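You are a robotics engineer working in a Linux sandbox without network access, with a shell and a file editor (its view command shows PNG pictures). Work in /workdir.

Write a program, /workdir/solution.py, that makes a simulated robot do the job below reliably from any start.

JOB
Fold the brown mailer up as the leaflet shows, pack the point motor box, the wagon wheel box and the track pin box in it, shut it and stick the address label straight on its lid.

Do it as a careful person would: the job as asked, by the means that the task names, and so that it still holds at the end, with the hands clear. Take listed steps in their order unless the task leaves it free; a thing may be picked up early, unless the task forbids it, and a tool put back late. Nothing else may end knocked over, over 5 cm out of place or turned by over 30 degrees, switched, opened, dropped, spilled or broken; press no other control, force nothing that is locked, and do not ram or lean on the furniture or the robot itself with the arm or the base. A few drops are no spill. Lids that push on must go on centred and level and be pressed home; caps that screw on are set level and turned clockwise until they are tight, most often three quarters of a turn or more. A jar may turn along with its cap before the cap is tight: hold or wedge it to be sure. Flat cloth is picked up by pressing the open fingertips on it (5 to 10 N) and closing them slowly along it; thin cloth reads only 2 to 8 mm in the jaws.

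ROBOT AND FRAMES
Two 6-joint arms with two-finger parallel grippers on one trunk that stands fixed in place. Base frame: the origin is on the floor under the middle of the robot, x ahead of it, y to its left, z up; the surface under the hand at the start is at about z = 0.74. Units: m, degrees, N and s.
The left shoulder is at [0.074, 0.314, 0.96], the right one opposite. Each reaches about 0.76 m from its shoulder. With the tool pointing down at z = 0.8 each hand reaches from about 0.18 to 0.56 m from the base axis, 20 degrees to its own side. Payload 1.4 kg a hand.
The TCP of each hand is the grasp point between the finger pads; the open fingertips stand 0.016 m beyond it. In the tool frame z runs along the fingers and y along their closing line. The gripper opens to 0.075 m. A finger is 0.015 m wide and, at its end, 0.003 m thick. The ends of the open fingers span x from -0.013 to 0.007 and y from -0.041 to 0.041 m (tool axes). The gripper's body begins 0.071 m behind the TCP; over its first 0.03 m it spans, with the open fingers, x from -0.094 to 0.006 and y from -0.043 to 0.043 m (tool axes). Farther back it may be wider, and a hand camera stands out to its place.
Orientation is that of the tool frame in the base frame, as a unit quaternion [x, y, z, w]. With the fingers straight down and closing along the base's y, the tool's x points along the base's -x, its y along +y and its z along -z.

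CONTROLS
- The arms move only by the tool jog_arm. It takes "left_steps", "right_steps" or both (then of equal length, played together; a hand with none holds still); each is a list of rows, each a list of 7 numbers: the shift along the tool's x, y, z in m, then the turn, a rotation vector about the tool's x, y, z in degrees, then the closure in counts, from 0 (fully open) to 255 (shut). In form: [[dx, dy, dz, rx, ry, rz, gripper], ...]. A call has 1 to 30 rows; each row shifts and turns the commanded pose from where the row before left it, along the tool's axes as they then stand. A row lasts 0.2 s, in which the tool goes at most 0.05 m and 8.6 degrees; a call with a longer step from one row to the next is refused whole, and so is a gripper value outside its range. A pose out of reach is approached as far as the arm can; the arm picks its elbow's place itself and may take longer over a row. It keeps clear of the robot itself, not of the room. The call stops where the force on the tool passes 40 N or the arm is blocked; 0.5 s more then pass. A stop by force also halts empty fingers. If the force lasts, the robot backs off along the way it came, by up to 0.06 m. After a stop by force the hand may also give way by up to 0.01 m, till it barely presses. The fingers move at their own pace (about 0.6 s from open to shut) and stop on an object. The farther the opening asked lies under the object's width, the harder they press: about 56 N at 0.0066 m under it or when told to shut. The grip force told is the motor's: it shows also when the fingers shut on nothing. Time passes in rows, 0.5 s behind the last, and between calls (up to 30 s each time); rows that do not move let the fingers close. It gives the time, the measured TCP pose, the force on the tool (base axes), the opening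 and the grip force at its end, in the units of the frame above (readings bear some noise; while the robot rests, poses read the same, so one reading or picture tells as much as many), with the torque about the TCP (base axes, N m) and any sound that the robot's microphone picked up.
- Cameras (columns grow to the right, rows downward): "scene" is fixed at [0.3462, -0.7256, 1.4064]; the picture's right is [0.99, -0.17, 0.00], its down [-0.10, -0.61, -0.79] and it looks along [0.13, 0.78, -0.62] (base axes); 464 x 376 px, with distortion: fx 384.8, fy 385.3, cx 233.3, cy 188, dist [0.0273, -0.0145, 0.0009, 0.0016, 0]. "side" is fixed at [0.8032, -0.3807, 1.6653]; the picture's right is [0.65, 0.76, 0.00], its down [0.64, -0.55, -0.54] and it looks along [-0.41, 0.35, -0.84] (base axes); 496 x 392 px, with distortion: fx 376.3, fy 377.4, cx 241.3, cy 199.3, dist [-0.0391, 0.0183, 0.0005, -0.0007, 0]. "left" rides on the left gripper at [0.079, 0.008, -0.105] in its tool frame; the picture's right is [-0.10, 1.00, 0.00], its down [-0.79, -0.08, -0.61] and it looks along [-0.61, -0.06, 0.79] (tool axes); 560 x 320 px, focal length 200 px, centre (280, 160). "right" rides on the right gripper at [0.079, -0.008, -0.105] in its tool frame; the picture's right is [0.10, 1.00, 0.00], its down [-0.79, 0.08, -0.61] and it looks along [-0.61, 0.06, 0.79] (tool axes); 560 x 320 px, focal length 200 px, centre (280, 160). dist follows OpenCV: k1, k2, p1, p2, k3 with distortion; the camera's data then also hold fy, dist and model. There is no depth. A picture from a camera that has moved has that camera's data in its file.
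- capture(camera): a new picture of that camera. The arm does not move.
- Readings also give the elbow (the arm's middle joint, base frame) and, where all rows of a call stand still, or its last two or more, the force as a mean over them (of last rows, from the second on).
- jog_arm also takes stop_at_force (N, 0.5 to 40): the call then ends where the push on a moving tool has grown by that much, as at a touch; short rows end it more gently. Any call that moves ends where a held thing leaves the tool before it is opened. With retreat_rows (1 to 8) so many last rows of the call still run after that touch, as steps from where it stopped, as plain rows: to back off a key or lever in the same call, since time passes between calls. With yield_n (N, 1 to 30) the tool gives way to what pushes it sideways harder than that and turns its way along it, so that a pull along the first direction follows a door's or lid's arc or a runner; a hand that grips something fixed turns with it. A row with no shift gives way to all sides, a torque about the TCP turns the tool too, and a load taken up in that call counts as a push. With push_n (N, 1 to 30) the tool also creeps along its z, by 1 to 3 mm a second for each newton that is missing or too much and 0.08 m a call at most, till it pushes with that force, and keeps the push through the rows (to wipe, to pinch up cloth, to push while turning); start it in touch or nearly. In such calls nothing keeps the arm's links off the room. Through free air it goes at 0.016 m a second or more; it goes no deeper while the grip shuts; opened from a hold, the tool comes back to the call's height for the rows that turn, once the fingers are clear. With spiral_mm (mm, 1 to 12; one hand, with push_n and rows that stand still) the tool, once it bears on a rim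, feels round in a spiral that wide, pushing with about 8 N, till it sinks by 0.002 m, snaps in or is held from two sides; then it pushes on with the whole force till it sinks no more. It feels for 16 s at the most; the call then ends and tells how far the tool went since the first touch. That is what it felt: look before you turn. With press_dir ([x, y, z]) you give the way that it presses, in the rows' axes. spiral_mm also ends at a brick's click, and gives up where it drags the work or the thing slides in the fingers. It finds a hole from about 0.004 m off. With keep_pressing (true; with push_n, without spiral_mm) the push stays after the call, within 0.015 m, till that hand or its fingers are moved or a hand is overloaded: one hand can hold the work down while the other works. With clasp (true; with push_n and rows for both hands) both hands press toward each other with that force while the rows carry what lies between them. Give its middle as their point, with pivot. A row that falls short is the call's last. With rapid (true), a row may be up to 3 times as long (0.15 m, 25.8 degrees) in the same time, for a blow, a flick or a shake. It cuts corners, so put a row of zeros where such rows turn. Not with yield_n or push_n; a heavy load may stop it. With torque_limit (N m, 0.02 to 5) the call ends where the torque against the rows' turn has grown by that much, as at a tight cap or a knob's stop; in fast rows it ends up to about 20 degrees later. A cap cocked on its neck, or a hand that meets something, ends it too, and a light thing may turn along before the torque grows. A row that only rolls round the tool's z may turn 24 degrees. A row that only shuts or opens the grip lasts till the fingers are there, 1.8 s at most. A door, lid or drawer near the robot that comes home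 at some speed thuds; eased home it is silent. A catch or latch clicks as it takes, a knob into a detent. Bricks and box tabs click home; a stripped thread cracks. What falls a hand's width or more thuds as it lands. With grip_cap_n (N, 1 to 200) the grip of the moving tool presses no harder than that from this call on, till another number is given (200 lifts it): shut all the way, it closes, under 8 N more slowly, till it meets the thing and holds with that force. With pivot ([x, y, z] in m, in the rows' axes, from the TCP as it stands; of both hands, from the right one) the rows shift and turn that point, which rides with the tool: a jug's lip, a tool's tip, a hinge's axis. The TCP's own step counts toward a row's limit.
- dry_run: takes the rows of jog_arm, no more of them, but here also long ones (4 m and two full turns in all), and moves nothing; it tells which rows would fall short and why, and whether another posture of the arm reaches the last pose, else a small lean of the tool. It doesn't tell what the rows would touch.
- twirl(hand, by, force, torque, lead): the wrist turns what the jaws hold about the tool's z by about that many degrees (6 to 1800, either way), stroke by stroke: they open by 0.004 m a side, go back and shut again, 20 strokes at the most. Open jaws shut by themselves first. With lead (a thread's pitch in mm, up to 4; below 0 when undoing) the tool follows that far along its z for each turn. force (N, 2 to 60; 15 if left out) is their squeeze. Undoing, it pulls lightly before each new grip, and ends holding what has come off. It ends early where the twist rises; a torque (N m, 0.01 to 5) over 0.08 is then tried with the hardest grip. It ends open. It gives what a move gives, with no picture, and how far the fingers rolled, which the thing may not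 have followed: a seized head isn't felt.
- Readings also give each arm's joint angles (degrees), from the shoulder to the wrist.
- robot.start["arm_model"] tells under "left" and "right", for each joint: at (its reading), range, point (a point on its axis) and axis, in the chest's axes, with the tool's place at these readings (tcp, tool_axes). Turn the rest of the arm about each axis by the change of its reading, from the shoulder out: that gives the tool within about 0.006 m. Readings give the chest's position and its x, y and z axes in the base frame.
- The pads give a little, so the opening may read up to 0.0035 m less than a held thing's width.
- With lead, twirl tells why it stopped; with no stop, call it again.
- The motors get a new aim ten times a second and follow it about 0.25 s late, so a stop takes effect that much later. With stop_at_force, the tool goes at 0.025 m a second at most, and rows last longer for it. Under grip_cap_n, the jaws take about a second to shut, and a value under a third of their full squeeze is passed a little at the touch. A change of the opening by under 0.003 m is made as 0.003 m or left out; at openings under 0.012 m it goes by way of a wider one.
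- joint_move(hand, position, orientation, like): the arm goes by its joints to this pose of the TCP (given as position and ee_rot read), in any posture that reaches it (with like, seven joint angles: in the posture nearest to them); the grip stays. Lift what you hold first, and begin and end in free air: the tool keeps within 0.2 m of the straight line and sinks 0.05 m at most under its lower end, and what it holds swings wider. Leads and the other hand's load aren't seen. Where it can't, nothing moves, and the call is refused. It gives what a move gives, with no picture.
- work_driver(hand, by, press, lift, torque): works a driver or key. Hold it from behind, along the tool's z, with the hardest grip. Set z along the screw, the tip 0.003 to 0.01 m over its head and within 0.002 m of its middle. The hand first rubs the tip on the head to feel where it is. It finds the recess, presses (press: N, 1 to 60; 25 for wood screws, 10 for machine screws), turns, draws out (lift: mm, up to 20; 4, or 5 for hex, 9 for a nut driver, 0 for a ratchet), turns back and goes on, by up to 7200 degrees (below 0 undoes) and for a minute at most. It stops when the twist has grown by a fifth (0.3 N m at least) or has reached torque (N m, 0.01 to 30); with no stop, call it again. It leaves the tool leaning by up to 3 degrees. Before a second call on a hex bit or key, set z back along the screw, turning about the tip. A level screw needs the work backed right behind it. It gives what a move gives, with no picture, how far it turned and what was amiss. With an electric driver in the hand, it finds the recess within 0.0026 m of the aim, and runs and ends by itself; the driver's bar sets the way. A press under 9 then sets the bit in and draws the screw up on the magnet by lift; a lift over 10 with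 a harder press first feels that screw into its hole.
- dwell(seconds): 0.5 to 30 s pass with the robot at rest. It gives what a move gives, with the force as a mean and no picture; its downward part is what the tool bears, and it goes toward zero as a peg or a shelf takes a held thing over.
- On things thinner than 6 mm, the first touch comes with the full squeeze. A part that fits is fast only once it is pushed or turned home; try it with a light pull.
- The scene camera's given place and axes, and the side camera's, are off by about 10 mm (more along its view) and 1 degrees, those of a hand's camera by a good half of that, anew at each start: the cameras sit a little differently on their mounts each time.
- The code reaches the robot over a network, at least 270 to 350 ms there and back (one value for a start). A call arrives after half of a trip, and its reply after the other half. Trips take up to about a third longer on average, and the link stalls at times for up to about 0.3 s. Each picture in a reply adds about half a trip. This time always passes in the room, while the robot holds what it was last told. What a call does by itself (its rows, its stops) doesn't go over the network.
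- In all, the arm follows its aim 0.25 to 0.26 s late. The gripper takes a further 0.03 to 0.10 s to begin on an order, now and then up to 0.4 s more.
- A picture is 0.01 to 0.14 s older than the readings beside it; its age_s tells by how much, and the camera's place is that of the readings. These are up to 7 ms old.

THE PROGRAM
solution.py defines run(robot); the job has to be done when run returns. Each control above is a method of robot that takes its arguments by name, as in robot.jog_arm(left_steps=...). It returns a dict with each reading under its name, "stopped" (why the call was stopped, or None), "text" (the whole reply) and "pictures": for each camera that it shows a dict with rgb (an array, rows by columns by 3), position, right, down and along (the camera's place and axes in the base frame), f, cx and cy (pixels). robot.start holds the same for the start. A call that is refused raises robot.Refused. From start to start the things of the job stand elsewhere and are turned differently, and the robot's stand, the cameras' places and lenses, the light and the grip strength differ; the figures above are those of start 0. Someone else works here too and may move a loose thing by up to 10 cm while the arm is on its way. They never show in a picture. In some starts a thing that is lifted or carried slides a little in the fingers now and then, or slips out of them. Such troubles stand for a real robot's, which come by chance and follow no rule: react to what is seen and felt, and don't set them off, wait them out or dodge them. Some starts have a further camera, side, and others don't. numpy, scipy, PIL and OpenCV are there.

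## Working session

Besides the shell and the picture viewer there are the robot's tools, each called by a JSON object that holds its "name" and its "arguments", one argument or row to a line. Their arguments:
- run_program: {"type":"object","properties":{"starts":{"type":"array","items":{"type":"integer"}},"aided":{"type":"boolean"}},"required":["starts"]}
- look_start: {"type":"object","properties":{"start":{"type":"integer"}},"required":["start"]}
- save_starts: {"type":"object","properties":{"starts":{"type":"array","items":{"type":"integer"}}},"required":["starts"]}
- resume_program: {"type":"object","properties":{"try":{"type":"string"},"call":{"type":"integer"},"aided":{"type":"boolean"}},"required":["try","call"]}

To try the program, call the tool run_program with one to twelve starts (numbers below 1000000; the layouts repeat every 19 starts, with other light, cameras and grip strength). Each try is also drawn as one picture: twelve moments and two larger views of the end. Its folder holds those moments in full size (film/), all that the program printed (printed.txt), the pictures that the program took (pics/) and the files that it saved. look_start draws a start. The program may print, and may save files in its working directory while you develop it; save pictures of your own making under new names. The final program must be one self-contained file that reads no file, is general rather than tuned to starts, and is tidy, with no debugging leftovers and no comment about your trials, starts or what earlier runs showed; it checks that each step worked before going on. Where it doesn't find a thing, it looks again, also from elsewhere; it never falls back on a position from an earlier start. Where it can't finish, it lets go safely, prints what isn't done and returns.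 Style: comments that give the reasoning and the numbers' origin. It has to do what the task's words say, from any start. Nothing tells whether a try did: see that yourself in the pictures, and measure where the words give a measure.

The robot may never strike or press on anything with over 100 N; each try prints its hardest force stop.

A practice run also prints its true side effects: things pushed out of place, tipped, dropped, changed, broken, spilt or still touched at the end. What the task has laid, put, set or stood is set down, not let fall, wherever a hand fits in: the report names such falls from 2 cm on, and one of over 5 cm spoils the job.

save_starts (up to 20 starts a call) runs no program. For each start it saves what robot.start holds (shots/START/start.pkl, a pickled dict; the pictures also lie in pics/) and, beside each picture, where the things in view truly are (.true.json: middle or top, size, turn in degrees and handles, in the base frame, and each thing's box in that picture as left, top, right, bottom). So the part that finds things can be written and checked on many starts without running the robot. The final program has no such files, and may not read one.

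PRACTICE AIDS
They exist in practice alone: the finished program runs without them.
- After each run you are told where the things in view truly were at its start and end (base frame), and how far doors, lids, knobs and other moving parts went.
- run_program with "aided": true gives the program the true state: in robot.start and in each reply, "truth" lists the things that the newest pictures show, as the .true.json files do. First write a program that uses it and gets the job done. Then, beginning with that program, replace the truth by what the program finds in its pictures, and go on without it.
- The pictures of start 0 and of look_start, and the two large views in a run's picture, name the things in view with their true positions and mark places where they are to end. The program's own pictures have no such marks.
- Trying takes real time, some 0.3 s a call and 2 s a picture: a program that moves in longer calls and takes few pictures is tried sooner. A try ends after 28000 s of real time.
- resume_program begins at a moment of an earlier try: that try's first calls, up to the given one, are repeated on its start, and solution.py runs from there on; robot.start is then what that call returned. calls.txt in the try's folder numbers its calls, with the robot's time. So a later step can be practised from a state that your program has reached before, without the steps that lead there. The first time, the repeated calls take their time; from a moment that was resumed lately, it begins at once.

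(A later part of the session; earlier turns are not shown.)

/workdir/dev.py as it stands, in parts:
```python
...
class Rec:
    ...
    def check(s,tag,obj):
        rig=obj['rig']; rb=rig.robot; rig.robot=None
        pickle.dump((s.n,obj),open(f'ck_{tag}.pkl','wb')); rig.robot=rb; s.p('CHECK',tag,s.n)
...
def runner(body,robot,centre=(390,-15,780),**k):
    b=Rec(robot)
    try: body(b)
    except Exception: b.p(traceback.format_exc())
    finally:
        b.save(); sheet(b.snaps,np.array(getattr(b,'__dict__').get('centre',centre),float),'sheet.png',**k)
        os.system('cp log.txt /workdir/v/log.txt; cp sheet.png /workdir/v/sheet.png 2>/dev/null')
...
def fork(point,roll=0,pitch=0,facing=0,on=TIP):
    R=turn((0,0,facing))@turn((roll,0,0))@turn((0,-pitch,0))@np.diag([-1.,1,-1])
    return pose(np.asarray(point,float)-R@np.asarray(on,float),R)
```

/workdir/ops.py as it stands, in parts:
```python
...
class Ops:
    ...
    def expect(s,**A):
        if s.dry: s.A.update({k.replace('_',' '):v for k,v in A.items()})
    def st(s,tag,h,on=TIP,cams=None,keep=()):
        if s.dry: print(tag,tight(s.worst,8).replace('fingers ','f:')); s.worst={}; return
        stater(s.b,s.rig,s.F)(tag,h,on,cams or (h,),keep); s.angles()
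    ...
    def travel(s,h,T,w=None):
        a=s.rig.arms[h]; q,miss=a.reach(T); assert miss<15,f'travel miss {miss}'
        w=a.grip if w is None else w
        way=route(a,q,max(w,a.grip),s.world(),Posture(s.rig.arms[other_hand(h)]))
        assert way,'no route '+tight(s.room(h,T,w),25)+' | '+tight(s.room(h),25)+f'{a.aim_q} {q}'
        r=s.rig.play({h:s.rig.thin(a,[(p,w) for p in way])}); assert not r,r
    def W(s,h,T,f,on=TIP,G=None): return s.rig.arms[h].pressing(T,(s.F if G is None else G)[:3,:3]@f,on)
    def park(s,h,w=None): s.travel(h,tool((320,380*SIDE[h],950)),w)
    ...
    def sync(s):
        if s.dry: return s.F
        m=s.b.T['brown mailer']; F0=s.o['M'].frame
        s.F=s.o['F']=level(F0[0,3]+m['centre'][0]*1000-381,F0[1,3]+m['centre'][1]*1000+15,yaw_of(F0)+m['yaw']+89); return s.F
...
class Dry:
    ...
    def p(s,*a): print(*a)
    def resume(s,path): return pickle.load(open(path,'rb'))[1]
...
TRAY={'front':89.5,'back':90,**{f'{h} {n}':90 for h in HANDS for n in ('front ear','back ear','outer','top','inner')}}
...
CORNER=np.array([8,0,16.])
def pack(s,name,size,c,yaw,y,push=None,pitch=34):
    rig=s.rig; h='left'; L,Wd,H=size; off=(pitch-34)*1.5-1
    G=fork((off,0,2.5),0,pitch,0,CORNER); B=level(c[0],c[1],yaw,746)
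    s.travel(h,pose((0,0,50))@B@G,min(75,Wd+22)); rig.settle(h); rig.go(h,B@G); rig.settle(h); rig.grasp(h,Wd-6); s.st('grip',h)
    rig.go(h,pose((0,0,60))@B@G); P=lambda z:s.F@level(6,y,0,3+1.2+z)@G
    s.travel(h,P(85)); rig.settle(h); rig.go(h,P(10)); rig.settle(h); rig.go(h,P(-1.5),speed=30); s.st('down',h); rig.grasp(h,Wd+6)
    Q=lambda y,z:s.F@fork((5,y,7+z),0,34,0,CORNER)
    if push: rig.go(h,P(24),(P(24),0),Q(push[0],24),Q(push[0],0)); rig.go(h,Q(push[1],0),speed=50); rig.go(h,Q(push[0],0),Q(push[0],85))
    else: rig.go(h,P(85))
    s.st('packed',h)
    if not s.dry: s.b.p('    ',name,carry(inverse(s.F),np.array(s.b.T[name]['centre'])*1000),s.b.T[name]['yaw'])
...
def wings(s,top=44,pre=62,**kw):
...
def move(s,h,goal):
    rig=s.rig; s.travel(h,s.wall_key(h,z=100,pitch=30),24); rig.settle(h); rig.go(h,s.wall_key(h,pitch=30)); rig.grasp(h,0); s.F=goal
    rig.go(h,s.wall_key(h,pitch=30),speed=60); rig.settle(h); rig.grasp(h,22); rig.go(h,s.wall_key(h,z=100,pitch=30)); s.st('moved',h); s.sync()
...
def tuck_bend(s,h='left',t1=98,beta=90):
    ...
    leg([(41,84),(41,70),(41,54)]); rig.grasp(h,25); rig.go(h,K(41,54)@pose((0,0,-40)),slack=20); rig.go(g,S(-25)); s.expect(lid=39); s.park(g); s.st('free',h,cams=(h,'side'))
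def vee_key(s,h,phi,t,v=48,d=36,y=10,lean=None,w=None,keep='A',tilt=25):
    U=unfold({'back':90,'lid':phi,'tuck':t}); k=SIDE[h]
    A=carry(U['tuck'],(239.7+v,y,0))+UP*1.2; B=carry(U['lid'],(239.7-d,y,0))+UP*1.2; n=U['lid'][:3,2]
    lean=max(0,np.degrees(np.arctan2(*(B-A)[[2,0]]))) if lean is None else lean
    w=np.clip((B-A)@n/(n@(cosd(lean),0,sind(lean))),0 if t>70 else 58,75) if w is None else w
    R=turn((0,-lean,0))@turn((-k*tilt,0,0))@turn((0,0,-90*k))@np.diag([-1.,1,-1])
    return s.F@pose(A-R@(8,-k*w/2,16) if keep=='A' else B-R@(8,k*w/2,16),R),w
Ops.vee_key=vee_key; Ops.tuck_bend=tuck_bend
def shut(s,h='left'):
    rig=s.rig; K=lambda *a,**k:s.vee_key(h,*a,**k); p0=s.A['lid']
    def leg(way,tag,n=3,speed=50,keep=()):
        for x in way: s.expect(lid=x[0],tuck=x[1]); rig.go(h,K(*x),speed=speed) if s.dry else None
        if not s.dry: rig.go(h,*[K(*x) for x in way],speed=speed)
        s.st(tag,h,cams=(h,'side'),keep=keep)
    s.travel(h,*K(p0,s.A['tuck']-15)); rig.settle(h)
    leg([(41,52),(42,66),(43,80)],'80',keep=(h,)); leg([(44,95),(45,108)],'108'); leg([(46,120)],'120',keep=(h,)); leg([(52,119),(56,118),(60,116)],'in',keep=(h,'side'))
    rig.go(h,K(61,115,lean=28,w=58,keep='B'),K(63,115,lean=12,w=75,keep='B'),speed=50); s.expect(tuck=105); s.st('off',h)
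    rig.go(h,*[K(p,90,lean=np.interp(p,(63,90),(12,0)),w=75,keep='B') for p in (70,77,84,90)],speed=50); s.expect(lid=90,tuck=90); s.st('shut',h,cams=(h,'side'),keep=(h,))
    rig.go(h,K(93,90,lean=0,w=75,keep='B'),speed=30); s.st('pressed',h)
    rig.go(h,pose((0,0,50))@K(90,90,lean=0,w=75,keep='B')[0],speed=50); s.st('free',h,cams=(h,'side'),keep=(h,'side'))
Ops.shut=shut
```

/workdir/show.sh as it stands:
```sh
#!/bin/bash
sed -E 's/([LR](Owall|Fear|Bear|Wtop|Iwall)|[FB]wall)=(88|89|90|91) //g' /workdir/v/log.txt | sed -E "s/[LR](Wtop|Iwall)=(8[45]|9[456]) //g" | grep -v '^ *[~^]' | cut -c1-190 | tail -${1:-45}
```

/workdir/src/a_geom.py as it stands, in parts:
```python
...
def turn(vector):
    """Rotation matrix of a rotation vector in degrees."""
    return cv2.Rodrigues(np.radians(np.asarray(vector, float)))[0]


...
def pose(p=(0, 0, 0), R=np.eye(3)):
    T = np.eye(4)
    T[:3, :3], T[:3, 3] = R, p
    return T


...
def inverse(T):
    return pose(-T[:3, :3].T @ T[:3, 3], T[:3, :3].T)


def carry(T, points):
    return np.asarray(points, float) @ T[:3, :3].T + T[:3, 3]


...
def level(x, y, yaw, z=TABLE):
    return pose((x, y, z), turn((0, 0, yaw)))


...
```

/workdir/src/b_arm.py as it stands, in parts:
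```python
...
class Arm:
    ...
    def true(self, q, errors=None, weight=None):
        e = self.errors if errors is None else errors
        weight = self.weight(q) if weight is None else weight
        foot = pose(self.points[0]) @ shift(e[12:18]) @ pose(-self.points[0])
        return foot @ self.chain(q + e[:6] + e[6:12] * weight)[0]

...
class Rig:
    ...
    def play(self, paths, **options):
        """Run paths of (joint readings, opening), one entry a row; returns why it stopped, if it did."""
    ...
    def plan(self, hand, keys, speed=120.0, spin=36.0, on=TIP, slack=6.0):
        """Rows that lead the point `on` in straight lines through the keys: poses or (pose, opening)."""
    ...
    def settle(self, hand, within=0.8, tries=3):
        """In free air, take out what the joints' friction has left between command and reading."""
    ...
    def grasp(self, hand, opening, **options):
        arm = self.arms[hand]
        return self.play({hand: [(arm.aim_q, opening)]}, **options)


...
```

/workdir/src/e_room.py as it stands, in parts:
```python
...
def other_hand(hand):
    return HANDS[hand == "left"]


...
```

{"name": "resume_program", "arguments": {
  "try": "063_start0",
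  "call": 622,
  "aided": true
}}

```text
start 0: the program ran to its end; ended at 988 s after 53 calls; force stops 0; side effects: none; picture: runs/065_start0/film.png
truly, at the start (base frame, m): brown mailer middle [0.381, -0.015, 0.741], turned -89.0 degrees; point motor box middle [0.573, 0.393, 0.754], turned -5.0 degrees; brown mailer inside top [0.385, -0.015, 0.743], turned -89.0 degrees; wagon wheel box middle [0.565, 0.311, 0.754], turned -5.0 degrees; track pin box middle [0.557, 0.229, 0.754], turned -5.0 degrees; address label middle [0.507, -0.368, 0.815], turned -97.0 degrees; brown mailer right front ear middle [0.291, -0.131, 0.741], turned to -0.0 degrees (shut 90.0, open 0.0); brown mailer front wall middle [0.288, -0.016, 0.741], turned to 0.0 degrees (shut 90.0, open 0.0); brown mailer right outer wall middle [0.382, -0.145, 0.741], turned to -0.0 degrees (shut 90.0, open 0.0); brown mailer right wall top middle [0.383, -0.185, 0.741], turned to 0.0 degrees (shut 90.0, open 0.0); brown mailer right inner wall middle [0.383, -0.224, 0.741], turned to 0.0 degrees (shut 90.0, open 0.0); brown mailer right back ear middle [0.474, -0.13, 0.741], turned to 0.0 degrees (shut 90.0, open 0.0); brown mailer back wall middle [0.474, -0.014, 0.741], turned to -0.0 degrees (shut 90.0, open 0.0); brown mailer left front ear middle [0.288, 0.099, 0.741], turned to -0.0 degrees (shut 90.0, open 0.0); brown mailer left outer wall middle [0.38, 0.115, 0.741], turned to -0.0 degrees (shut 90.0, open 0.0); brown mailer left back ear middle [0.472, 0.101, 0.741], turned to 0.0 degrees (shut 90.0, open 0.0)
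truly, at the end (base frame, m): brown mailer middle [0.505, -0.014, 0.741], turned -90.0 degrees; brown mailer inside top [0.509, -0.014, 0.743], turned -90.0 degrees; wagon wheel box middle [0.515, 0.04, 0.751], turned -8.0 degrees; track pin box middle [0.513, -0.011, 0.751], turned -3.0 degrees; address label middle [0.507, -0.368, 0.815], turned -97.0 degrees; brown mailer tuck flap middle [0.426, -0.013, 0.84], turned to 40.4 degrees (shut 90.0, open 0.0); brown mailer lid middle [0.508, -0.014, 0.833], turned to 69.2 degrees (shut 90.0, open 0.0); brown mailer front wall middle [0.448, -0.014, 0.778], turned to 89.7 degrees (shut 90.0, open 0.0); brown mailer left lid wing middle [0.5, 0.069, 0.807], turned to 88.8 degrees (shut 90.0, open 0.0); brown mailer left wall top middle [0.505, 0.076, 0.814], turned to 94.8 degrees (shut 90.0, open 0.0); brown mailer right lid wing middle [0.499, -0.096, 0.807], turned to 88.8 degrees (shut 90.0, open 0.0); brown mailer right wall top middle [0.504, -0.104, 0.814], turned to 94.7 degrees (shut 90.0, open 0.0); brown mailer left outer wall middle [0.505, 0.08, 0.778], turned to 89.7 degrees (shut 90.0, open 0.0); brown mailer right outer wall middle [0.504, -0.107, 0.778], turned to 89.7 degrees (shut 90.0, open 0.0); brown mailer back wall middle [0.561, -0.014, 0.778], turned to 91.0 degrees (shut 90.0, open 0.0); label feeder middle [0.55, -0.373, 0.777], turned -97.0 degrees
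truly, parts that move: brown mailer right front ear turns from 90 (shut) to 0 (open) degrees: -0 at the start, -0 to 89.5 on the way, 89.5 at the end; brown mailer front wall turns from 90 (shut) to 0 (open) degrees: 0 at the start, 0 to 89.7 on the way, 89.7 at the end; brown mailer right outer wall turns from 90 (shut) to 0 (open) degrees: -0 at the start, -0 to 89.7 on the way, 89.7 at the end; brown mailer right wall top turns from 90 (shut) to 0 (open) degrees: 0 at the start, 0 to 94.9 on the way, 94.7 at the end; brown mailer right inner wall turns from 90 (shut) to 0 (open) degrees: 0 at the start, 0 to 84.7 on the way, 84.7 at the end; brown mailer right back ear turns from 90 (shut) to 0 (open) degrees: 0 at the start, 0 to 0 on the way, 0 at the end; brown mailer back wall turns from 90 (shut) to 0 (open) degrees: -0 at the start, -0 to 91.1 on the way, 91 at the end; brown mailer left front ear turns from 90 (shut) to 0 (open) degrees: -0 at the start, -0 to 89.5 on the way, 89.5 at the end
```

```bash
cd /workdir; ./show.sh 40
```

```text
[629] stop [ 40.5 -30.3 102.3] [ 2.4  1.9 -0.2] w0 lid=38 RLwing=88 LLwing=88 Tflap=-1 M=[474, -7, 742],1,t0
[636] grip [-49.7  62.3 186.7] [0.1 0.6 0.5] w2 lid=41 RLwing=88 LLwing=88 Tflap=11 M=[476, -6, 744],-1,t1
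[639] 70 [-59.9  63.  142.8] [-0.5  0.5 -0.7] w2 lid=44 RLwing=88 LLwing=88 Tflap=60 M=[481, -10, 745],-2,t3
[642] bent [-48.   62.5 125.2] [-2.4 -0.7 -0.2] w2 lid=45 RLwing=88 LLwing=88 Tflap=88 M=[481, -10, 745],-2,t3
[649] free [-57.7 101.1 156.3] [ 0.4 -0.2  0.9] w25 lid=41 RLwing=88 LLwing=88 Tflap=46 M=[475, -11, 742],-1,t0
CHECK bent 649
[656] 80 [-32.2   8.4 135.2] [-3.8  1.8  2.8] w67 lid=45 RLwing=88 LLwing=88 Tflap=69 M=[476, -11, 742],-1,t0
[659] 108 [-23.9   5.  122.2] [ 0.6 -1.   1.4] w53 lid=56 RLwing=89 LLwing=89 Tflap=73 M=[494, -13, 741],0,t0
[662] 120 [-19.3   5.  118.9] [ 0.1 -1.7  1.8] w46 lid=59 RLwing=89 LLwing=89 Tflap=74 M=[504, -14, 741],0,t0
[665] in [-26.3   4.9 102.8] [-0.4 -0.8  1.4] w49 lid=68 RLwing=89 LLwing=89 Tflap=71 M=[505, -14, 741],0,t0
[667] off [-41.8   4.4 110.1] [-0.3  0.1  0.5] w75 lid=64 RLwing=89 LLwing=89 Tflap=46 M=[505, -14, 741],0,t0
[670] shut [-51.3   4.4  83.7] [-0.2  0.8  1.2] w75 lid=85 RLwing=89 LLwing=89 Tflap=46 M=[505, -14, 741],0,t0
[672] pressed [-51.4   4.5  82. ] [0.4 0.3 4.6] w74 lid=86 RLwing=89 LLwing=89 Tflap=40 M=[505, -14, 741],0,t0
[675] free [-54.7   7.4 126.7] [ 0.2 -0.6 -0.6] w74 lid=69 RLwing=89 LLwing=89 Tflap=40 M=[505, -14, 741],0,t0
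CHECK shut 675
```

View /workdir/v/sheet.png

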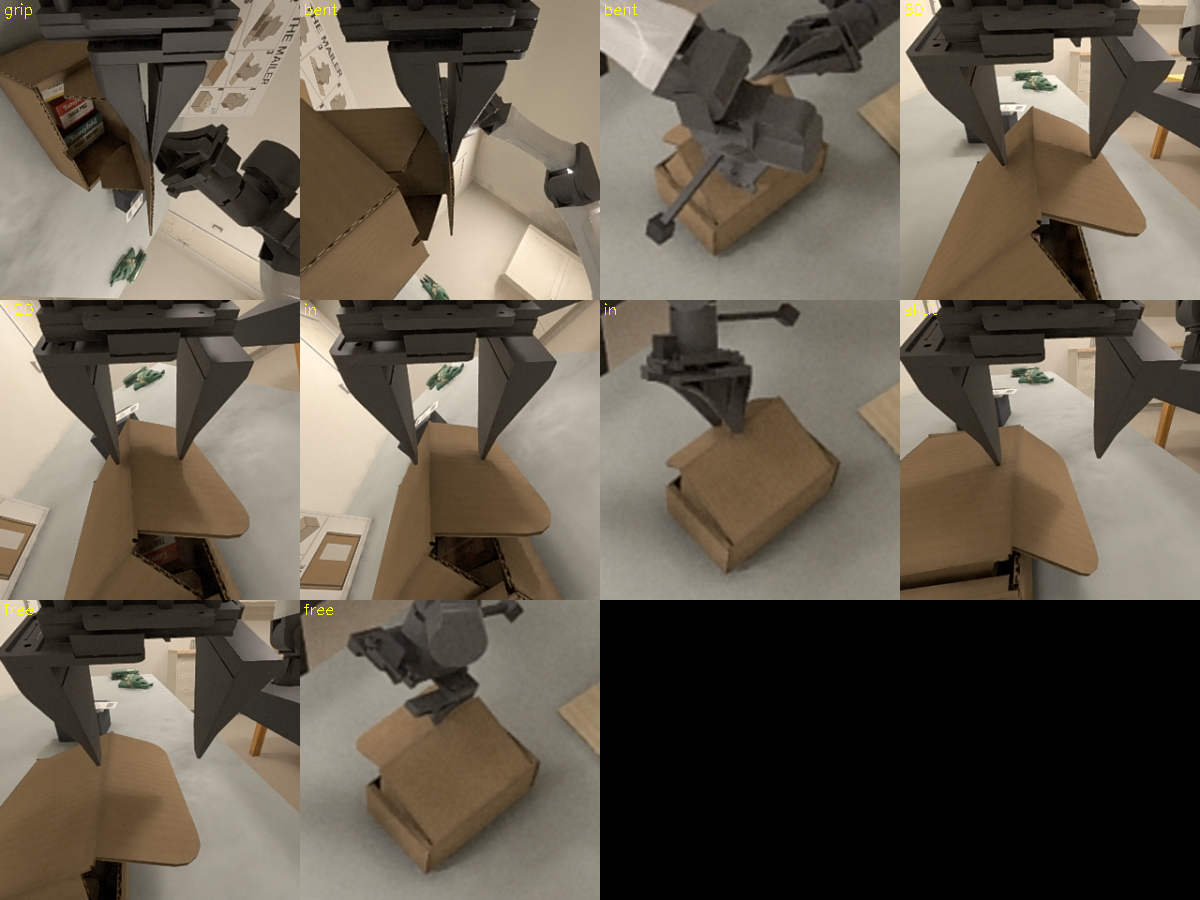

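```bash
cd /workdir
python3 - <<'E'
s=open('ops.py').read()
a=s.index('def shut(')
s=s[:a]+'''def shut(s,h='left'):
    rig=s.rig; K=lambda *a,**k:s.vee_key(h,*a,**k); p0=s.A['lid']; g=other_hand(h); k=SIDE[h]; a=rig.arms[h]; F0=s.F
    R=F0[:3,:3]@turn((k*35,0,0))@turn((0,0,90*k))@np.diag([-1.,1,-1]); ON=np.array([8,0,16.])
    S=lambda x,z=60:pose(carry(F0,(58+4.5+x,-k*5,z))-R@ON,R)
    s.travel(g,S(10,90),0); rig.settle(g); rig.go(g,S(10),S(0),speed=50); rig.settle(g); s.st('stop',g,ON)
    def leg(way,tag,f,keep=()):
        keys=[(s.W(h,K(*x)[0],(f*n/len(way)*.3+f*.7,0,-1.5)),K(*x)[1]) for n,x in enumerate(way,1)]
        P={h:rig.plan(h,keys,50),g:rig.plan(g,[s.W(g,S(0),(-.6*f,0,0))],20)}; s.expect(lid=way[-1][0],tuck=way[-1][1]); rig.play(P)
        for _ in range(2):
            x=carry(inverse(F0)@rig.arms[g].now(),ON)[0]-62.5; s.F=F0@pose((x,0,0)); miss=(K(*way[-1])[0]@pose(TIP)-a.now()@pose(TIP))[:3,3]
            s.b.p('    x',x,miss)
            if np.linalg.norm(miss)<1.5: break
            rig.go(h,pose(miss)@a.true(a.aim_q),speed=30)
        s.st(tag,h,cams=(h,'side'),keep=keep)
    s.travel(h,*K(p0,s.A['tuck']-15)); rig.settle(h)
    leg([(41,52),(42,66),(43,80)],'80',1.5,keep=(h,)); leg([(44,95),(45,108)],'108',2); leg([(46,120)],'120',2,keep=(h,)); leg([(52,119),(56,118),(60,116)],'in',2,keep=(h,'side'))
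    rig.play({h:rig.plan(h,[K(61,115,lean=28,w=58,keep='B'),K(63,115,lean=12,w=75,keep='B')],50),g:rig.plan(g,[S(10)],20)}); s.expect(tuck=105); s.st('off',h)
    rig.go(h,*[K(p,90,lean=np.interp(p,(63,90),(12,0)),w=75,keep='B') for p in (70,77,84,90)],speed=50); s.expect(lid=90,tuck=90); s.st('shut',h,cams=(h,'side'),keep=(h,))
    rig.go(h,K(93,90,lean=0,w=75,keep='B'),speed=30); s.st('pressed',h)
    rig.go(h,pose((0,0,50))@K(90,90,lean=0,w=75,keep='B')[0],speed=50); rig.go(g,S(15,110),slack=30); s.park(g); s.st('free',h,cams=(h,'side'),keep=(h,'side'))
Ops.shut=shut
'''
open('ops.py','w').write(s)
E
cat > solution.py <<'E'
import sys; sys.path.insert(0,'/workdir')
from ops import *
def body(b):
    o=b.resume('/workdir/runs/065_start0/ck_bent.pkl'); s=Ops(b,o); rig=s.rig; h='left'
    s.shut(); s.sync(); b.check('shut',o)
def run(robot): runner(body,robot,centre=(475,-10,820),size=300,span=380,cols=4)
if __name__=='__main__': body(Dry())
E
python3 solution.py
```

```text
stop f:back=0 f:lid=1 lid=4
    x -2.87767293687925 [-6.8 -0.4  0.6]
    x -2.87767293687925 [0. 0. 0.]
80 other arm=-33 f:lid=-2 f:back=-2 f:tuck=-1 lid=5
    x -3.826927943326055 [-4.3 -1.  -0.4]
    x -3.826927943326055 [0. 0. 0.]
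108 other arm=-13 f:tuck=-1 f:back=-0 f:lid=-0
    x -3.826927943326055 [-2.3 -1.3 -0.3]
    x -3.826927943326055 [0. 0. 0.]
120 other arm=-12 f:tuck=-1 f:back=1 f:lid=1
    x -3.826927943326055 [-1.3 -1.6  0.2]
    x -3.826927943326055 [-0. -0.  0.]
in f:tuck=-1 other arm=-1 f:back=1 f:lid=1
off other arm=-3 f:lid=-1 f:back=4 f:tuck=7 f:front=8
shut f:lid=-1
pressed f:lid=-1
free other arm=-13 f:lid=7
```

```bash
cd /workdir; sed -i 's/R=F0\[:3,:3\]@turn((k\*35,0,0))/R=F0[:3,:3]@turn((0,10,0))@turn((k*52,0,0))/; s/(58+4.5+x,-k\*5,z)/(58+2.5+x,-k*22,z)/; s/ON)\[0\]-62.5/ON)[0]-60.5/; s/S=lambda x,z=60/S=lambda x,z=64/' ops.py; sed -i 's/rig.go(g,S(15,110),slack=30); s.park(g); s.st/rig.go(g,S(15)@pose((0,0,-60)),slack=30); s.park(g); s.st/' ops.py; python3 solution.py | grep -v '  x'
```

```text
stop f:back=0 f:lid=1 right wing=6 lid=6
80 f:back=-1 f:lid=-1 f:tuck=-1 other arm=3 right wing=6 lid=7
108 f:tuck=-1 f:back=-0 f:lid=0 other arm=7
120 f:tuck=-1 f:back=0 f:lid=1
in f:tuck=-1 f:back=0 f:lid=1
off f:lid=-1 f:back=4 f:tuck=7 f:front=8
shut other arm=-10 f:lid=-1
pressed f:lid=-1 other arm=0
free other arm=-8 f:lid=7
```

```bash
cd /workdir; sed -i 's/d=36,y=10,lean=None/d=36,y=20,lean=None/; s/ rig.go(g,S(15)@pose((0,0,-60)),slack=30); s.park(g); s.st/ s.st/; s/s.expect(tuck=105); s.st(.off.,h)/s.expect(tuck=105); rig.go(g,S(15)@pose((0,0,-70)),slack=30); s.park(g); s.st("off",h)/' ops.py; python3 solution.py | grep -v '  x'
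```

```text
stop f:back=0 f:lid=1 right wing=6 lid=6
80 f:back=-1 f:lid=-1 f:tuck=-1 right wing=6 lid=7
108 f:tuck=-1 f:back=-0 f:lid=0
120 f:tuck=-1 f:back=0 f:lid=1
in f:tuck=-1 f:back=0 f:lid=1
off f:lid=-1 f:back=4 f:tuck=7
shut f:lid=-1
pressed f:lid=-1
free f:lid=7
```

{"name": "resume_program", "arguments": {
  "try": "065_start0",
  "call": 649,
  "aided": true
}}

```text
start 0: the program ran to its end; ended at 1013 s after 45 calls; force stops 0; side effects: none; picture: runs/066_start0/film.png
truly, at the start (base frame, m): brown mailer middle [0.381, -0.015, 0.741], turned -89.0 degrees; point motor box middle [0.573, 0.393, 0.754], turned -5.0 degrees; brown mailer inside top [0.385, -0.015, 0.743], turned -89.0 degrees; wagon wheel box middle [0.565, 0.311, 0.754], turned -5.0 degrees; track pin box middle [0.557, 0.229, 0.754], turned -5.0 degrees; address label middle [0.507, -0.368, 0.815], turned -97.0 degrees; brown mailer right front ear middle [0.291, -0.131, 0.741], turned to -0.0 degrees (shut 90.0, open 0.0); brown mailer front wall middle [0.288, -0.016, 0.741], turned to 0.0 degrees (shut 90.0, open 0.0); brown mailer right outer wall middle [0.382, -0.145, 0.741], turned to -0.0 degrees (shut 90.0, open 0.0); brown mailer right wall top middle [0.383, -0.185, 0.741], turned to 0.0 degrees (shut 90.0, open 0.0); brown mailer right inner wall middle [0.383, -0.224, 0.741], turned to 0.0 degrees (shut 90.0, open 0.0); brown mailer right back ear middle [0.474, -0.13, 0.741], turned to 0.0 degrees (shut 90.0, open 0.0); brown mailer back wall middle [0.474, -0.014, 0.741], turned to -0.0 degrees (shut 90.0, open 0.0); brown mailer left front ear middle [0.288, 0.099, 0.741], turned to -0.0 degrees (shut 90.0, open 0.0); brown mailer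 left outer wall middle [0.38, 0.115, 0.741], turned to -0.0 degrees (shut 90.0, open 0.0); brown mailer left back ear middle [0.472, 0.101, 0.741], turned to 0.0 degrees (shut 90.0, open 0.0)
truly, at the end (base frame, m): brown mailer middle [0.48, -0.01, 0.741], turned -93.0 degrees; track pin box middle [0.489, -0.007, 0.751], turned -6.0 degrees; address label middle [0.507, -0.368, 0.815], turned -97.0 degrees; brown mailer lid middle [0.481, -0.01, 0.821], turned to 82.6 degrees (shut 90.0, open 0.0); brown mailer tuck flap middle [0.426, -0.007, 0.794], turned to 96.4 degrees (shut 90.0, open 0.0); brown mailer front wall middle [0.423, -0.007, 0.778], turned to 89.3 degrees (shut 90.0, open 0.0); brown mailer left wall top middle [0.485, 0.08, 0.814], turned to 94.7 degrees (shut 90.0, open 0.0); brown mailer left lid wing middle [0.483, 0.073, 0.794], turned to 88.7 degrees (shut 90.0, open 0.0); brown mailer left outer wall middle [0.485, 0.084, 0.778], turned to 89.7 degrees (shut 90.0, open 0.0); brown mailer right wall top middle [0.475, -0.1, 0.814], turned to 94.7 degrees (shut 90.0, open 0.0); brown mailer right lid wing middle [0.474, -0.092, 0.794], turned to 89.1 degrees (shut 90.0, open 0.0); brown mailer back wall middle [0.536, -0.013, 0.778], turned to 91.0 degrees (shut 90.0, open 0.0); brown mailer right outer wall middle [0.475, -0.103, 0.778], turned to 89.7 degrees (shut 90.0, open 0.0); label feeder middle [0.55, -0.373, 0.777], turned -97.0 degrees; order board middle [0.566, 0.31, 0.743], turned -5.0 degrees; mailer leaflet middle [0.854, -0.027, 0.873], turned -88.0 degrees
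truly, parts that move: brown mailer right front ear turns from 90 (shut) to 0 (open) degrees: -0 at the start, -0 to 89.5 on the way, 89.5 at the end; brown mailer front wall turns from 90 (shut) to 0 (open) degrees: 0 at the start, 0 to 89.6 on the way, 89.3 at the end; brown mailer right outer wall turns from 90 (shut) to 0 (open) degrees: -0 at the start, -0 to 89.7 on the way, 89.7 at the end; brown mailer right wall top turns from 90 (shut) to 0 (open) degrees: 0 at the start, 0 to 94.9 on the way, 94.7 at the end; brown mailer right inner wall turns from 90 (shut) to 0 (open) degrees: 0 at the start, 0 to 84.7 on the way, 84.7 at the end; brown mailer right back ear turns from 90 (shut) to 0 (open) degrees: 0 at the start, 0 to 0 on the way, 0 at the end; brown mailer back wall turns from 90 (shut) to 0 (open) degrees: -0 at the start, -0 to 91 on the way, 91 at the end; brown mailer left front ear turns from 90 (shut) to 0 (open) degrees: -0 at the start, -0 to 89.5 on the way, 89.5 at the end
```

```bash
cd /workdir; ./show.sh 40
```

```text
[658] stop [ 60.8 -22.5  63.5] [-0.3 -0.5  0.3] w0 lid=40 RLwing=88 LLwing=88 Tflap=46 M=[475, -11, 742],-1,t0
    x -0.5 [ 3.3 -2.   0.9]
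    x -0.5 [ 2.5 -2.   0.8]
[667] 80 [-27.2  16.4 133.5] [-4.4  1.9  1.7] w66 lid=44 RLwing=88 LLwing=88 Tflap=74 M=[476, -11, 742],-1,t0
    x 1.1 [ 9.4 -2.6  4.3]
    x 3.5 [ 6.9 -3.3  2.1]
[672] 108 [-21.   17.6 121.1] [-3.8  2.   1.3] w53 lid=51 RLwing=88 LLwing=88 Tflap=97 M=[482, -11, 742],-3,t0
    x 3.9 [ 7.  -2.4  5.3]
    x 4.1 [ 2.7 -2.2  2. ]
[677] 120 [-17.9  17.6 118.7] [-5.   1.8  0.4] w46 lid=50 RLwing=88 LLwing=88 Tflap=112 M=[483, -11, 742],-3,t0
    x 3.6 [-1.7  0.5 -1.3]
    x 3.6 [-1.4  0.4 -0.8]
[682] in [-25.8  14.8 100.6] [0.8 0.2 1.8] w46 lid=58 RLwing=89 LLwing=89 Tflap=116 M=[483, -11, 741],-3,t0
[686] off [-40.1  13.8 108. ] [0.9 1.2 3.4] w75 lid=56 RLwing=89 LLwing=89 Tflap=108 M=[482, -11, 741],-3,t0
[689] shut [-45.8  12.   84.4] [-0.9  0.9  5. ] w75 lid=82 RLwing=89 LLwing=89 Tflap=97 M=[482, -11, 741],-3,t0
[691] pressed [-45.6  11.8  82.8] [-1.1  0.4 12.5] w75 lid=82 RLwing=89 LLwing=89 Tflap=96 M=[482, -11, 741],-3,t0
[694] free [-55.   17.1 125.3] [-0.4 -0.7 -0.1] w75 lid=83 RLwing=89 LLwing=89 Tflap=96 M=[480, -10, 741],-3,t0
CHECK shut 694
```

View /workdir/v/sheet.png

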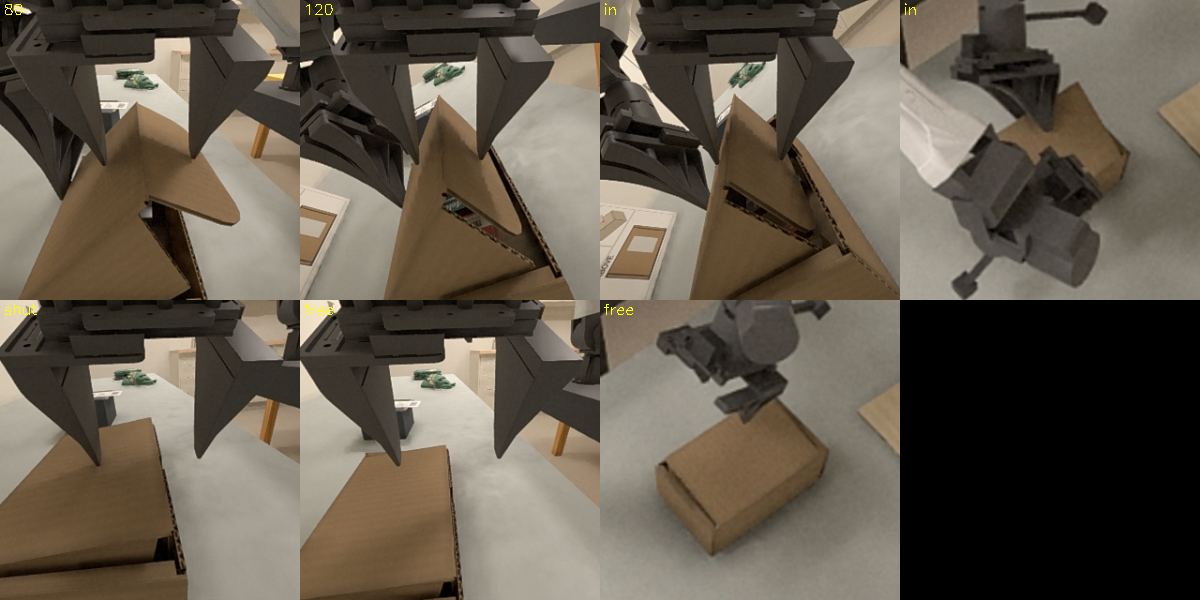

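```bash
cd /workdir; grep -h 'box \[' runs/061_start0/log.txt; cat > t15.py <<'E'
from ops import *
for r in ('061','063','065','066'):
    L=pickle.load(open(f'runs/{r}_start0/log.pkl','rb')); last=None
    for i,(n,k,rep) in enumerate(L):
        T={t['name']:t for t in rep.get('truth',[])} if n=='capture' else {}
        if 'point motor box' in T and 'brown mailer' in T:
            m=T['brown mailer']; t=T['point motor box']; F=level(m['centre'][0]*1000,m['centre'][1]*1000,m['yaw']+90)
            o=(np.round(carry(inverse(F),np.array(t['centre'])*1000)).tolist(),t['yaw']-m['yaw']-90)
            if o!=last: print(r,i,o)
            last=o
L=pickle.load(open(f'runs/066_start0/log.pkl','rb'))
im=[rep['pictures']['left']['rgb'] for n,k,rep in L if n=='capture' and 'left' in rep['pictures']]
cv2.imwrite('v/a.png',cv2.resize(np.hstack([(255*(np.array(im[i])[::-1,::-1][130:,200:440]/255.)**.5).astype(np.uint8) for i in (1,2)])[...,::-1],None,fx=2,fy=2))
E
python3 t15.py
```

```text
     point motor box [ 10.1 -46.8  11. ] -1.0
     wagon wheel box [12.3 52.2 11. ] -6.0
     track pin box [ 9.2  5.1 11. ] -1.0
061 13 ([154.0, 414.0, 14.0], -5.0)
061 21 ([154.0, 418.0, 14.0], -4.0)
061 32 ([5.0, -21.0, 13.0], -1.0)
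061 37 ([5.0, -50.0, 11.0], -1.0)
061 83 ([5.0, -55.0, 11.0], 0.0)
061 96 ([4.0, -55.0, 11.0], 0.0)
061 98 ([4.0, -55.0, 12.0], 0.0)
061 101 ([5.0, -55.0, 12.0], 0.0)
063 13 ([5.0, -55.0, 11.0], 0.0)
063 25 ([4.0, -55.0, 12.0], -1.0)
063 27 ([4.0, -55.0, 13.0], 0.0)
063 30 ([5.0, -55.0, 16.0], -1.0)
063 33 ([5.0, -55.0, 14.0], 0.0)
063 36 ([4.0, -55.0, 12.0], -1.0)
063 39 ([4.0, -55.0, 12.0], 0.0)
065 14 ([6.0, -53.0, 13.0], -3.0)
065 26 ([6.0, -53.0, 11.0], -3.0)
065 36 ([6.0, -54.0, 11.0], -2.0)
065 39 ([5.0, -54.0, 11.0], -3.0)
066 17 ([5.0, -54.0, 11.0], -3.0)
066 22 ([6.0, -54.0, 12.0], -3.0)
066 23 ([6.0, -54.0, 11.0], -3.0)
066 27 ([5.0, -54.0, 11.0], -3.0)
066 37 ([6.0, -54.0, 11.0], -3.0)
```

View /workdir/v/a.png

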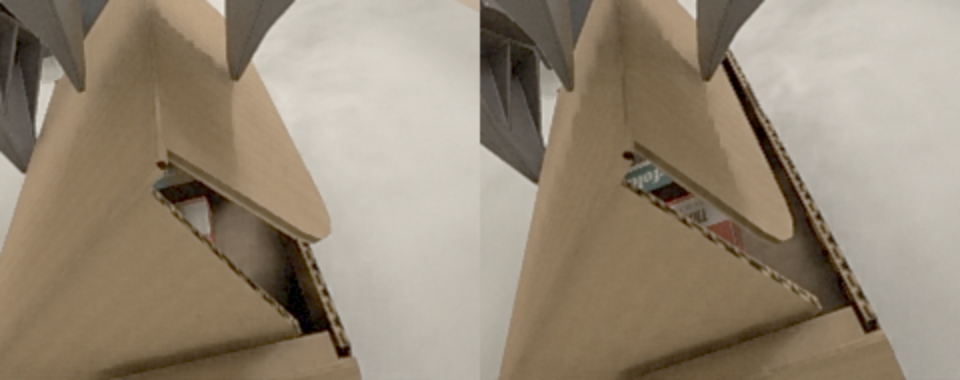

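```bash
cd /workdir
python3 - <<'E'
s=open('ops.py').read()
s=s.replace("def pack(s,name,size,c,yaw,y,push=None,pitch=34):","def pack(s,name,size,c,yaw,y,push=None,pitch=34,zg=2.5,zd=-1.5):").replace("G=fork((off,0,2.5),0,pitch,0,CORNER)","G=fork((off,0,zg),0,pitch,0,CORNER)").replace("rig.go(h,P(-1.5),speed=30); s.st('down',h); rig.grasp(h,Wd+6)","rig.go(h,P(zd),speed=30); s.st('down',h); rig.grasp(h,Wd+4)")
s=s.replace("rig.go(h,Q(push[1],0),speed=50); rig.go(h,Q(push[0],0),Q(push[0],85))","rig.go(h,(Q(push[1],0),push[2]),speed=30); rig.settle(h); s.st('pushed',h); rig.go(h,(Q(push[1]+4*(push[2]==0),0),0),Q(push[1]+4*(push[2]==0),85))")
open('ops.py','w').write(s)
E
cat > solution.py <<'E'
import sys; sys.path.insert(0,'/workdir')
from ops import *
def body(b):
    o=b.resume('/workdir/runs/060_start0/ck_tray.pkl'); s=Ops(b,o); rig=s.rig; s.A.update(TRAY); h='left'; s.move(h,level(415,-20,0))
    s.pack('point motor box',(85,50,17),(573,393),-5,-20,(15,-13.5,0))
    s.pack('wagon wheel box',(75,45,16),(565,311),-5,20,(-11,2.5,40))
    s.pack('track pin box',(60,40,16),(557,229),-5,2.5,zg=6.5,zd=1); s.st('all',h,keep=(h,)); s.park(h); s.sync(); b.check('packed',o)
    s.move(h,level(468,-10,0)); s.wings(); s.sync(); s.park('right'); b.check('wings',o)
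    s.tuck_bend(); s.sync(); b.check('bent',o)
    s.shut(); s.sync(); b.check('shut',o)
def run(robot): runner(body,robot,centre=(475,-10,820),size=240,span=380,cols=5)
if __name__=='__main__': body(Dry())
E
python3 solution.py | head -12
```

```text
moved f:left top=-5 f:left inner=-5 f:left outer=-5 f:left front ear=-5 f:front=-4
grip 
down f:floor=2 f:tuck=8 f:lid=8
pushed f:floor=2
packed f:floor=4
grip 
down f:floor=2 f:tuck=8 f:lid=8
pushed f:floor=2
packed f:floor=4
grip 
down 
packed 
```

{"name": "resume_program", "arguments": {
  "try": "060_start0",
  "call": 488,
  "aided": true
}}

```text
start 0: the program ran to its end; ended at 1014 s after 210 calls; force stops 0; side effects: none; picture: runs/067_start0/film.png
truly, at the start (base frame, m): brown mailer middle [0.381, -0.015, 0.741], turned -89.0 degrees; point motor box middle [0.573, 0.393, 0.754], turned -5.0 degrees; brown mailer inside top [0.385, -0.015, 0.743], turned -89.0 degrees; wagon wheel box middle [0.565, 0.311, 0.754], turned -5.0 degrees; track pin box middle [0.557, 0.229, 0.754], turned -5.0 degrees; address label middle [0.507, -0.368, 0.815], turned -97.0 degrees; brown mailer right front ear middle [0.291, -0.131, 0.741], turned to -0.0 degrees (shut 90.0, open 0.0); brown mailer front wall middle [0.288, -0.016, 0.741], turned to 0.0 degrees (shut 90.0, open 0.0); brown mailer right outer wall middle [0.382, -0.145, 0.741], turned to -0.0 degrees (shut 90.0, open 0.0); brown mailer right wall top middle [0.383, -0.185, 0.741], turned to 0.0 degrees (shut 90.0, open 0.0); brown mailer right inner wall middle [0.383, -0.224, 0.741], turned to 0.0 degrees (shut 90.0, open 0.0); brown mailer right back ear middle [0.474, -0.13, 0.741], turned to 0.0 degrees (shut 90.0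, open 0.0); brown mailer back wall middle [0.474, -0.014, 0.741], turned to -0.0 degrees (shut 90.0, open 0.0); brown mailer left front ear middle [0.288, 0.099, 0.741], turned to -0.0 degrees (shut 90.0, open 0.0); brown mailer left outer wall middle [0.38, 0.115, 0.741], turned to -0.0 degrees (shut 90.0, open 0.0); brown mailer left back ear middle [0.472, 0.101, 0.741], turned to 0.0 degrees (shut 90.0, open 0.0)
truly, at the end (base frame, m): brown mailer middle [0.473, -0.006, 0.741], turned -93.0 degrees; track pin box middle [0.479, 0.006, 0.751], turned -6.0 degrees; address label middle [0.507, -0.368, 0.815], turned -97.0 degrees; brown mailer lid middle [0.474, -0.006, 0.823], turned to 80.2 degrees (shut 90.0, open 0.0); brown mailer tuck flap middle [0.42, -0.003, 0.798], turned to 98.2 degrees (shut 90.0, open 0.0); brown mailer front wall middle [0.416, -0.003, 0.778], turned to 89.1 degrees (shut 90.0, open 0.0); brown mailer left wall top middle [0.478, 0.084, 0.814], turned to 94.7 degrees (shut 90.0, open 0.0); brown mailer left lid wing middle [0.475, 0.077, 0.796], turned to 89.0 degrees (shut 90.0, open 0.0); brown mailer right wall top middle [0.468, -0.096, 0.814], turned to 94.7 degrees (shut 90.0, open 0.0); brown mailer left outer wall middle [0.479, 0.087, 0.778], turned to 89.6 degrees (shut 90.0, open 0.0); brown mailer right lid wing middle [0.465, -0.088, 0.796], turned to 89.0 degrees (shut 90.0, open 0.0); brown mailer back wall middle [0.529, -0.009, 0.778], turned to 91.0 degrees (shut 90.0, open 0.0); brown mailer right outer wall middle [0.468, -0.099, 0.778], turned to 89.7 degrees (shut 90.0, open 0.0); label feeder middle [0.55, -0.373, 0.777], turned -97.0 degrees; order board middle [0.566, 0.312, 0.743], turned -5.0 degrees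; mailer leaflet middle [0.854, -0.027, 0.873], turned -88.0 degrees
truly, parts that move: brown mailer right front ear turns from 90 (shut) to 0 (open) degrees: -0 at the start, -0 to 89.5 on the way, 89.5 at the end; brown mailer front wall turns from 90 (shut) to 0 (open) degrees: 0 at the start, 0 to 89.6 on the way, 89.1 at the end; brown mailer right outer wall turns from 90 (shut) to 0 (open) degrees: -0 at the start, -0 to 89.7 on the way, 89.7 at the end; brown mailer right wall top turns from 90 (shut) to 0 (open) degrees: 0 at the start, 0 to 95.7 on the way, 94.7 at the end; brown mailer right inner wall turns from 90 (shut) to 0 (open) degrees: 0 at the start, 0 to 91.1 on the way, 84.7 at the end; brown mailer right back ear turns from 90 (shut) to 0 (open) degrees: 0 at the start, 0 to 89.5 on the way, 89.5 at the end; brown mailer back wall turns from 90 (shut) to 0 (open) degrees: -0 at the start, -0 to 91.1 on the way, 91 at the end; brown mailer left front ear turns from 90 (shut) to 0 (open) degrees: -0 at the start, -0 to 89.6 on the way, 89.5 at the end
```

```bash
cd /workdir; ./show.sh 70 | cut -c1-150 | grep -v '^    x'
```

```text
[501] moved [-14.1  92.4  94. ] [-0.3  0.2 -0.6] w22 M=[420, -18, 741],0,t0
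[511] grip [153.3 416.7  11.9] [-0.7  0.5  1.6] w49 M=[420, -18, 741],0,t0
[522] down [  9.1 -19.4   9. ] [-0.4 -0.4 -0.8] w49 M=[417, -30, 741],0,t0
[527] pushed [  9.2 -12.8  10. ] [-1.5  0.5  0.4] w0 M=[418, -30, 741],-1,t0
[529] packed [ 8.7 -9.7 91.9] [ 0.4 -0.1 -0.3] w0 M=[418, -30, 741],-1,t0
     point motor box [ 11.  -38.8  11. ] 3.0
[537] grip [147.1 335.6  11.4] [-1.1  0.2  1.5] w44 LLwing=1 M=[418, -30, 741],-1,t0
[546] down [ 9.3 20.4  6.9] [-2.7  1.   2.8] w44 M=[418, -30, 741],-1,t0
[551] pushed [9.5 2.7 9.5] [ 1.8 -1.1 -1. ] w40 M=[418, -28, 741],-1,t0
[553] packed [ 8.9  4.7 93.5] [-0.9 -0.8 -1.1] w0 LLwing=1 M=[418, -28, 741],-1,t0
     wagon wheel box [13.3 51.2 11. ] -6.0
[562] grip [140.3 252.6  15.4] [-0.7  0.3  0.9] w38 LLwing=1 M=[418, -28, 741],-1,t0
[573] down [ 9.3  2.7 15.3] [0.5 0.4 0.2] w38 M=[418, -28, 741],-1,t0
[576] packed [ 9.7  1.8 96.1] [-0.3  0.5 -0.7] w44 LLwing=1 M=[417, -24, 741],0,t0
     track pin box [ 6.1  6.1 11. ] -1.0
[577] all [ 9.7  1.8 96.1] [-0.3  0.5 -0.7] w44 LLwing=1 M=[417, -24, 741],0,t0
CHECK packed 578
[591] moved [-11.7  89.2  98.6] [-0.5 -0.3 -1.1] w22 LLwing=1 M=[471, -8, 741],0,t0
[603] gripped [ 55.8 124.7 139.9] [-1.6  0.2 -0.3] w2 M=[471, -7, 742],0,t0
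[606] pre [  1.6 125.3 108.3] [-2.1  0.   4.7] w2 LLwing=-2 RLwing=-2 M=[475, -8, 743],-1,t2
[609] pre [ 45.2 124.6 140.9] [-0.1  0.8  0.2] w2 lid=14 M=[468, -8, 749],0,t4
[612] wings [  1.4  82.3 130.8] [-1.3  2.  -0.7] w2 LLwing=90 lid=13 RLwing=90 M=[465, -7, 745],-1,t4
[615] lid28 [-12.1  83.4 112.2] [ 0.8 -0.2 -0.7] w2 LLwing=90 lid=27 RLwing=90 M=[471, -6, 742],-1,t0
[619] lid46 [-17.5  82.8  92. ] [-0.7 -0.2  1.5] w2 LLwing=90 lid=43 Tflap=-2 RLwing=89 M=[473, -8, 742],-1,t0
[622] open [-17.3  82.8  91.6] [0.2 0.4 1.1] w24 LLwing=88 lid=43 Tflap=-1 RLwing=88 M=[473, -8, 742],-1,t0
[626] free [-61.1  83.6 101.6] [ 0.2  0.3 -2. ] w24 LLwing=88 lid=43 Tflap=-1 RLwing=88 M=[473, -8, 742],-1,t0
CHECK wings 627
[634] stop [ 38.3 -30.6 100.8] [-1.5 -2.  -0.1] w0 LLwing=88 lid=43 RLwing=88 M=[473, -8, 742],-1,t0
[640] grip [-58.6  64.4 178.2] [0.2 0.1 0.3] w2 LLwing=88 lid=45 Tflap=10 RLwing=88 M=[476, -7, 744],-2,t1
[643] 70 [-61.   64.5 141.6] [-0.7  0.8 -0.4] w2 LLwing=88 lid=45 Tflap=60 RLwing=88 M=[479, -10, 744],-3,t2
[646] bent [-48.4  64.7 124.3] [-0.9  0.2  0. ] w2 LLwing=88 lid=46 Tflap=88 RLwing=88 M=[479, -10, 744],-3,t2
[653] free [-58.1 102.3 154.2] [ 0.8 -0.5  0.6] w25 LLwing=88 lid=41 Tflap=46 RLwing=88 M=[473, -10, 742],-2,t0
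CHECK bent 653
[662] stop [ 59.4 -22.3  64. ] [2.5 0.3 0.5] w0 LLwing=88 lid=41 Tflap=46 RLwing=88 M=[473, -10, 742],-2,t0
[671] 80 [-27.8  16.2 132.5] [-3.9  1.5  0.6] w66 LLwing=88 lid=45 Tflap=74 RLwing=88 M=[474, -10, 742],-2,t0
[676] 108 [-19.9  17.  121.7] [-4.2  2.9  1.6] w53 LLwing=88 lid=50 Tflap=99 RLwing=88 M=[479, -10, 742],-3,t0
[681] 120 [-18.6  18.2 118.3] [-5.4  2.9  0.8] w46 LLwing=88 lid=52 Tflap=113 RLwing=88 M=[481, -9, 742],-4,t0
[686] in [-25.6  16.1  99.9] [-2.5  1.2  3.3] w47 LLwing=89 lid=58 Tflap=115 RLwing=89 M=[481, -9, 741],-4,t0
[690] off [-42.   15.9 109.1] [0.  0.4 1.4] w75 LLwing=89 lid=56 Tflap=108 RLwing=89 M=[480, -9, 741],-4,t0
[693] shut [-42.6  11.2  85.5] [-0.2  0.6  3.9] w75 LLwing=89 lid=79 Tflap=99 RLwing=89 M=[478, -8, 741],-4,t0
[695] pressed [-42.5  11.1  84.2] [ 1.  -0.4  5.2] w75 LLwing=89 lid=80 Tflap=98 RLwing=89 M=[478, -8, 741],-4,t0
[698] free [-56.7  18.4 126.9] [-0.5 -0.2 -1.2] w75 LLwing=89 lid=80 Tflap=98 RLwing=89 M=[473, -6, 741],-3,t0
CHECK shut 698
```

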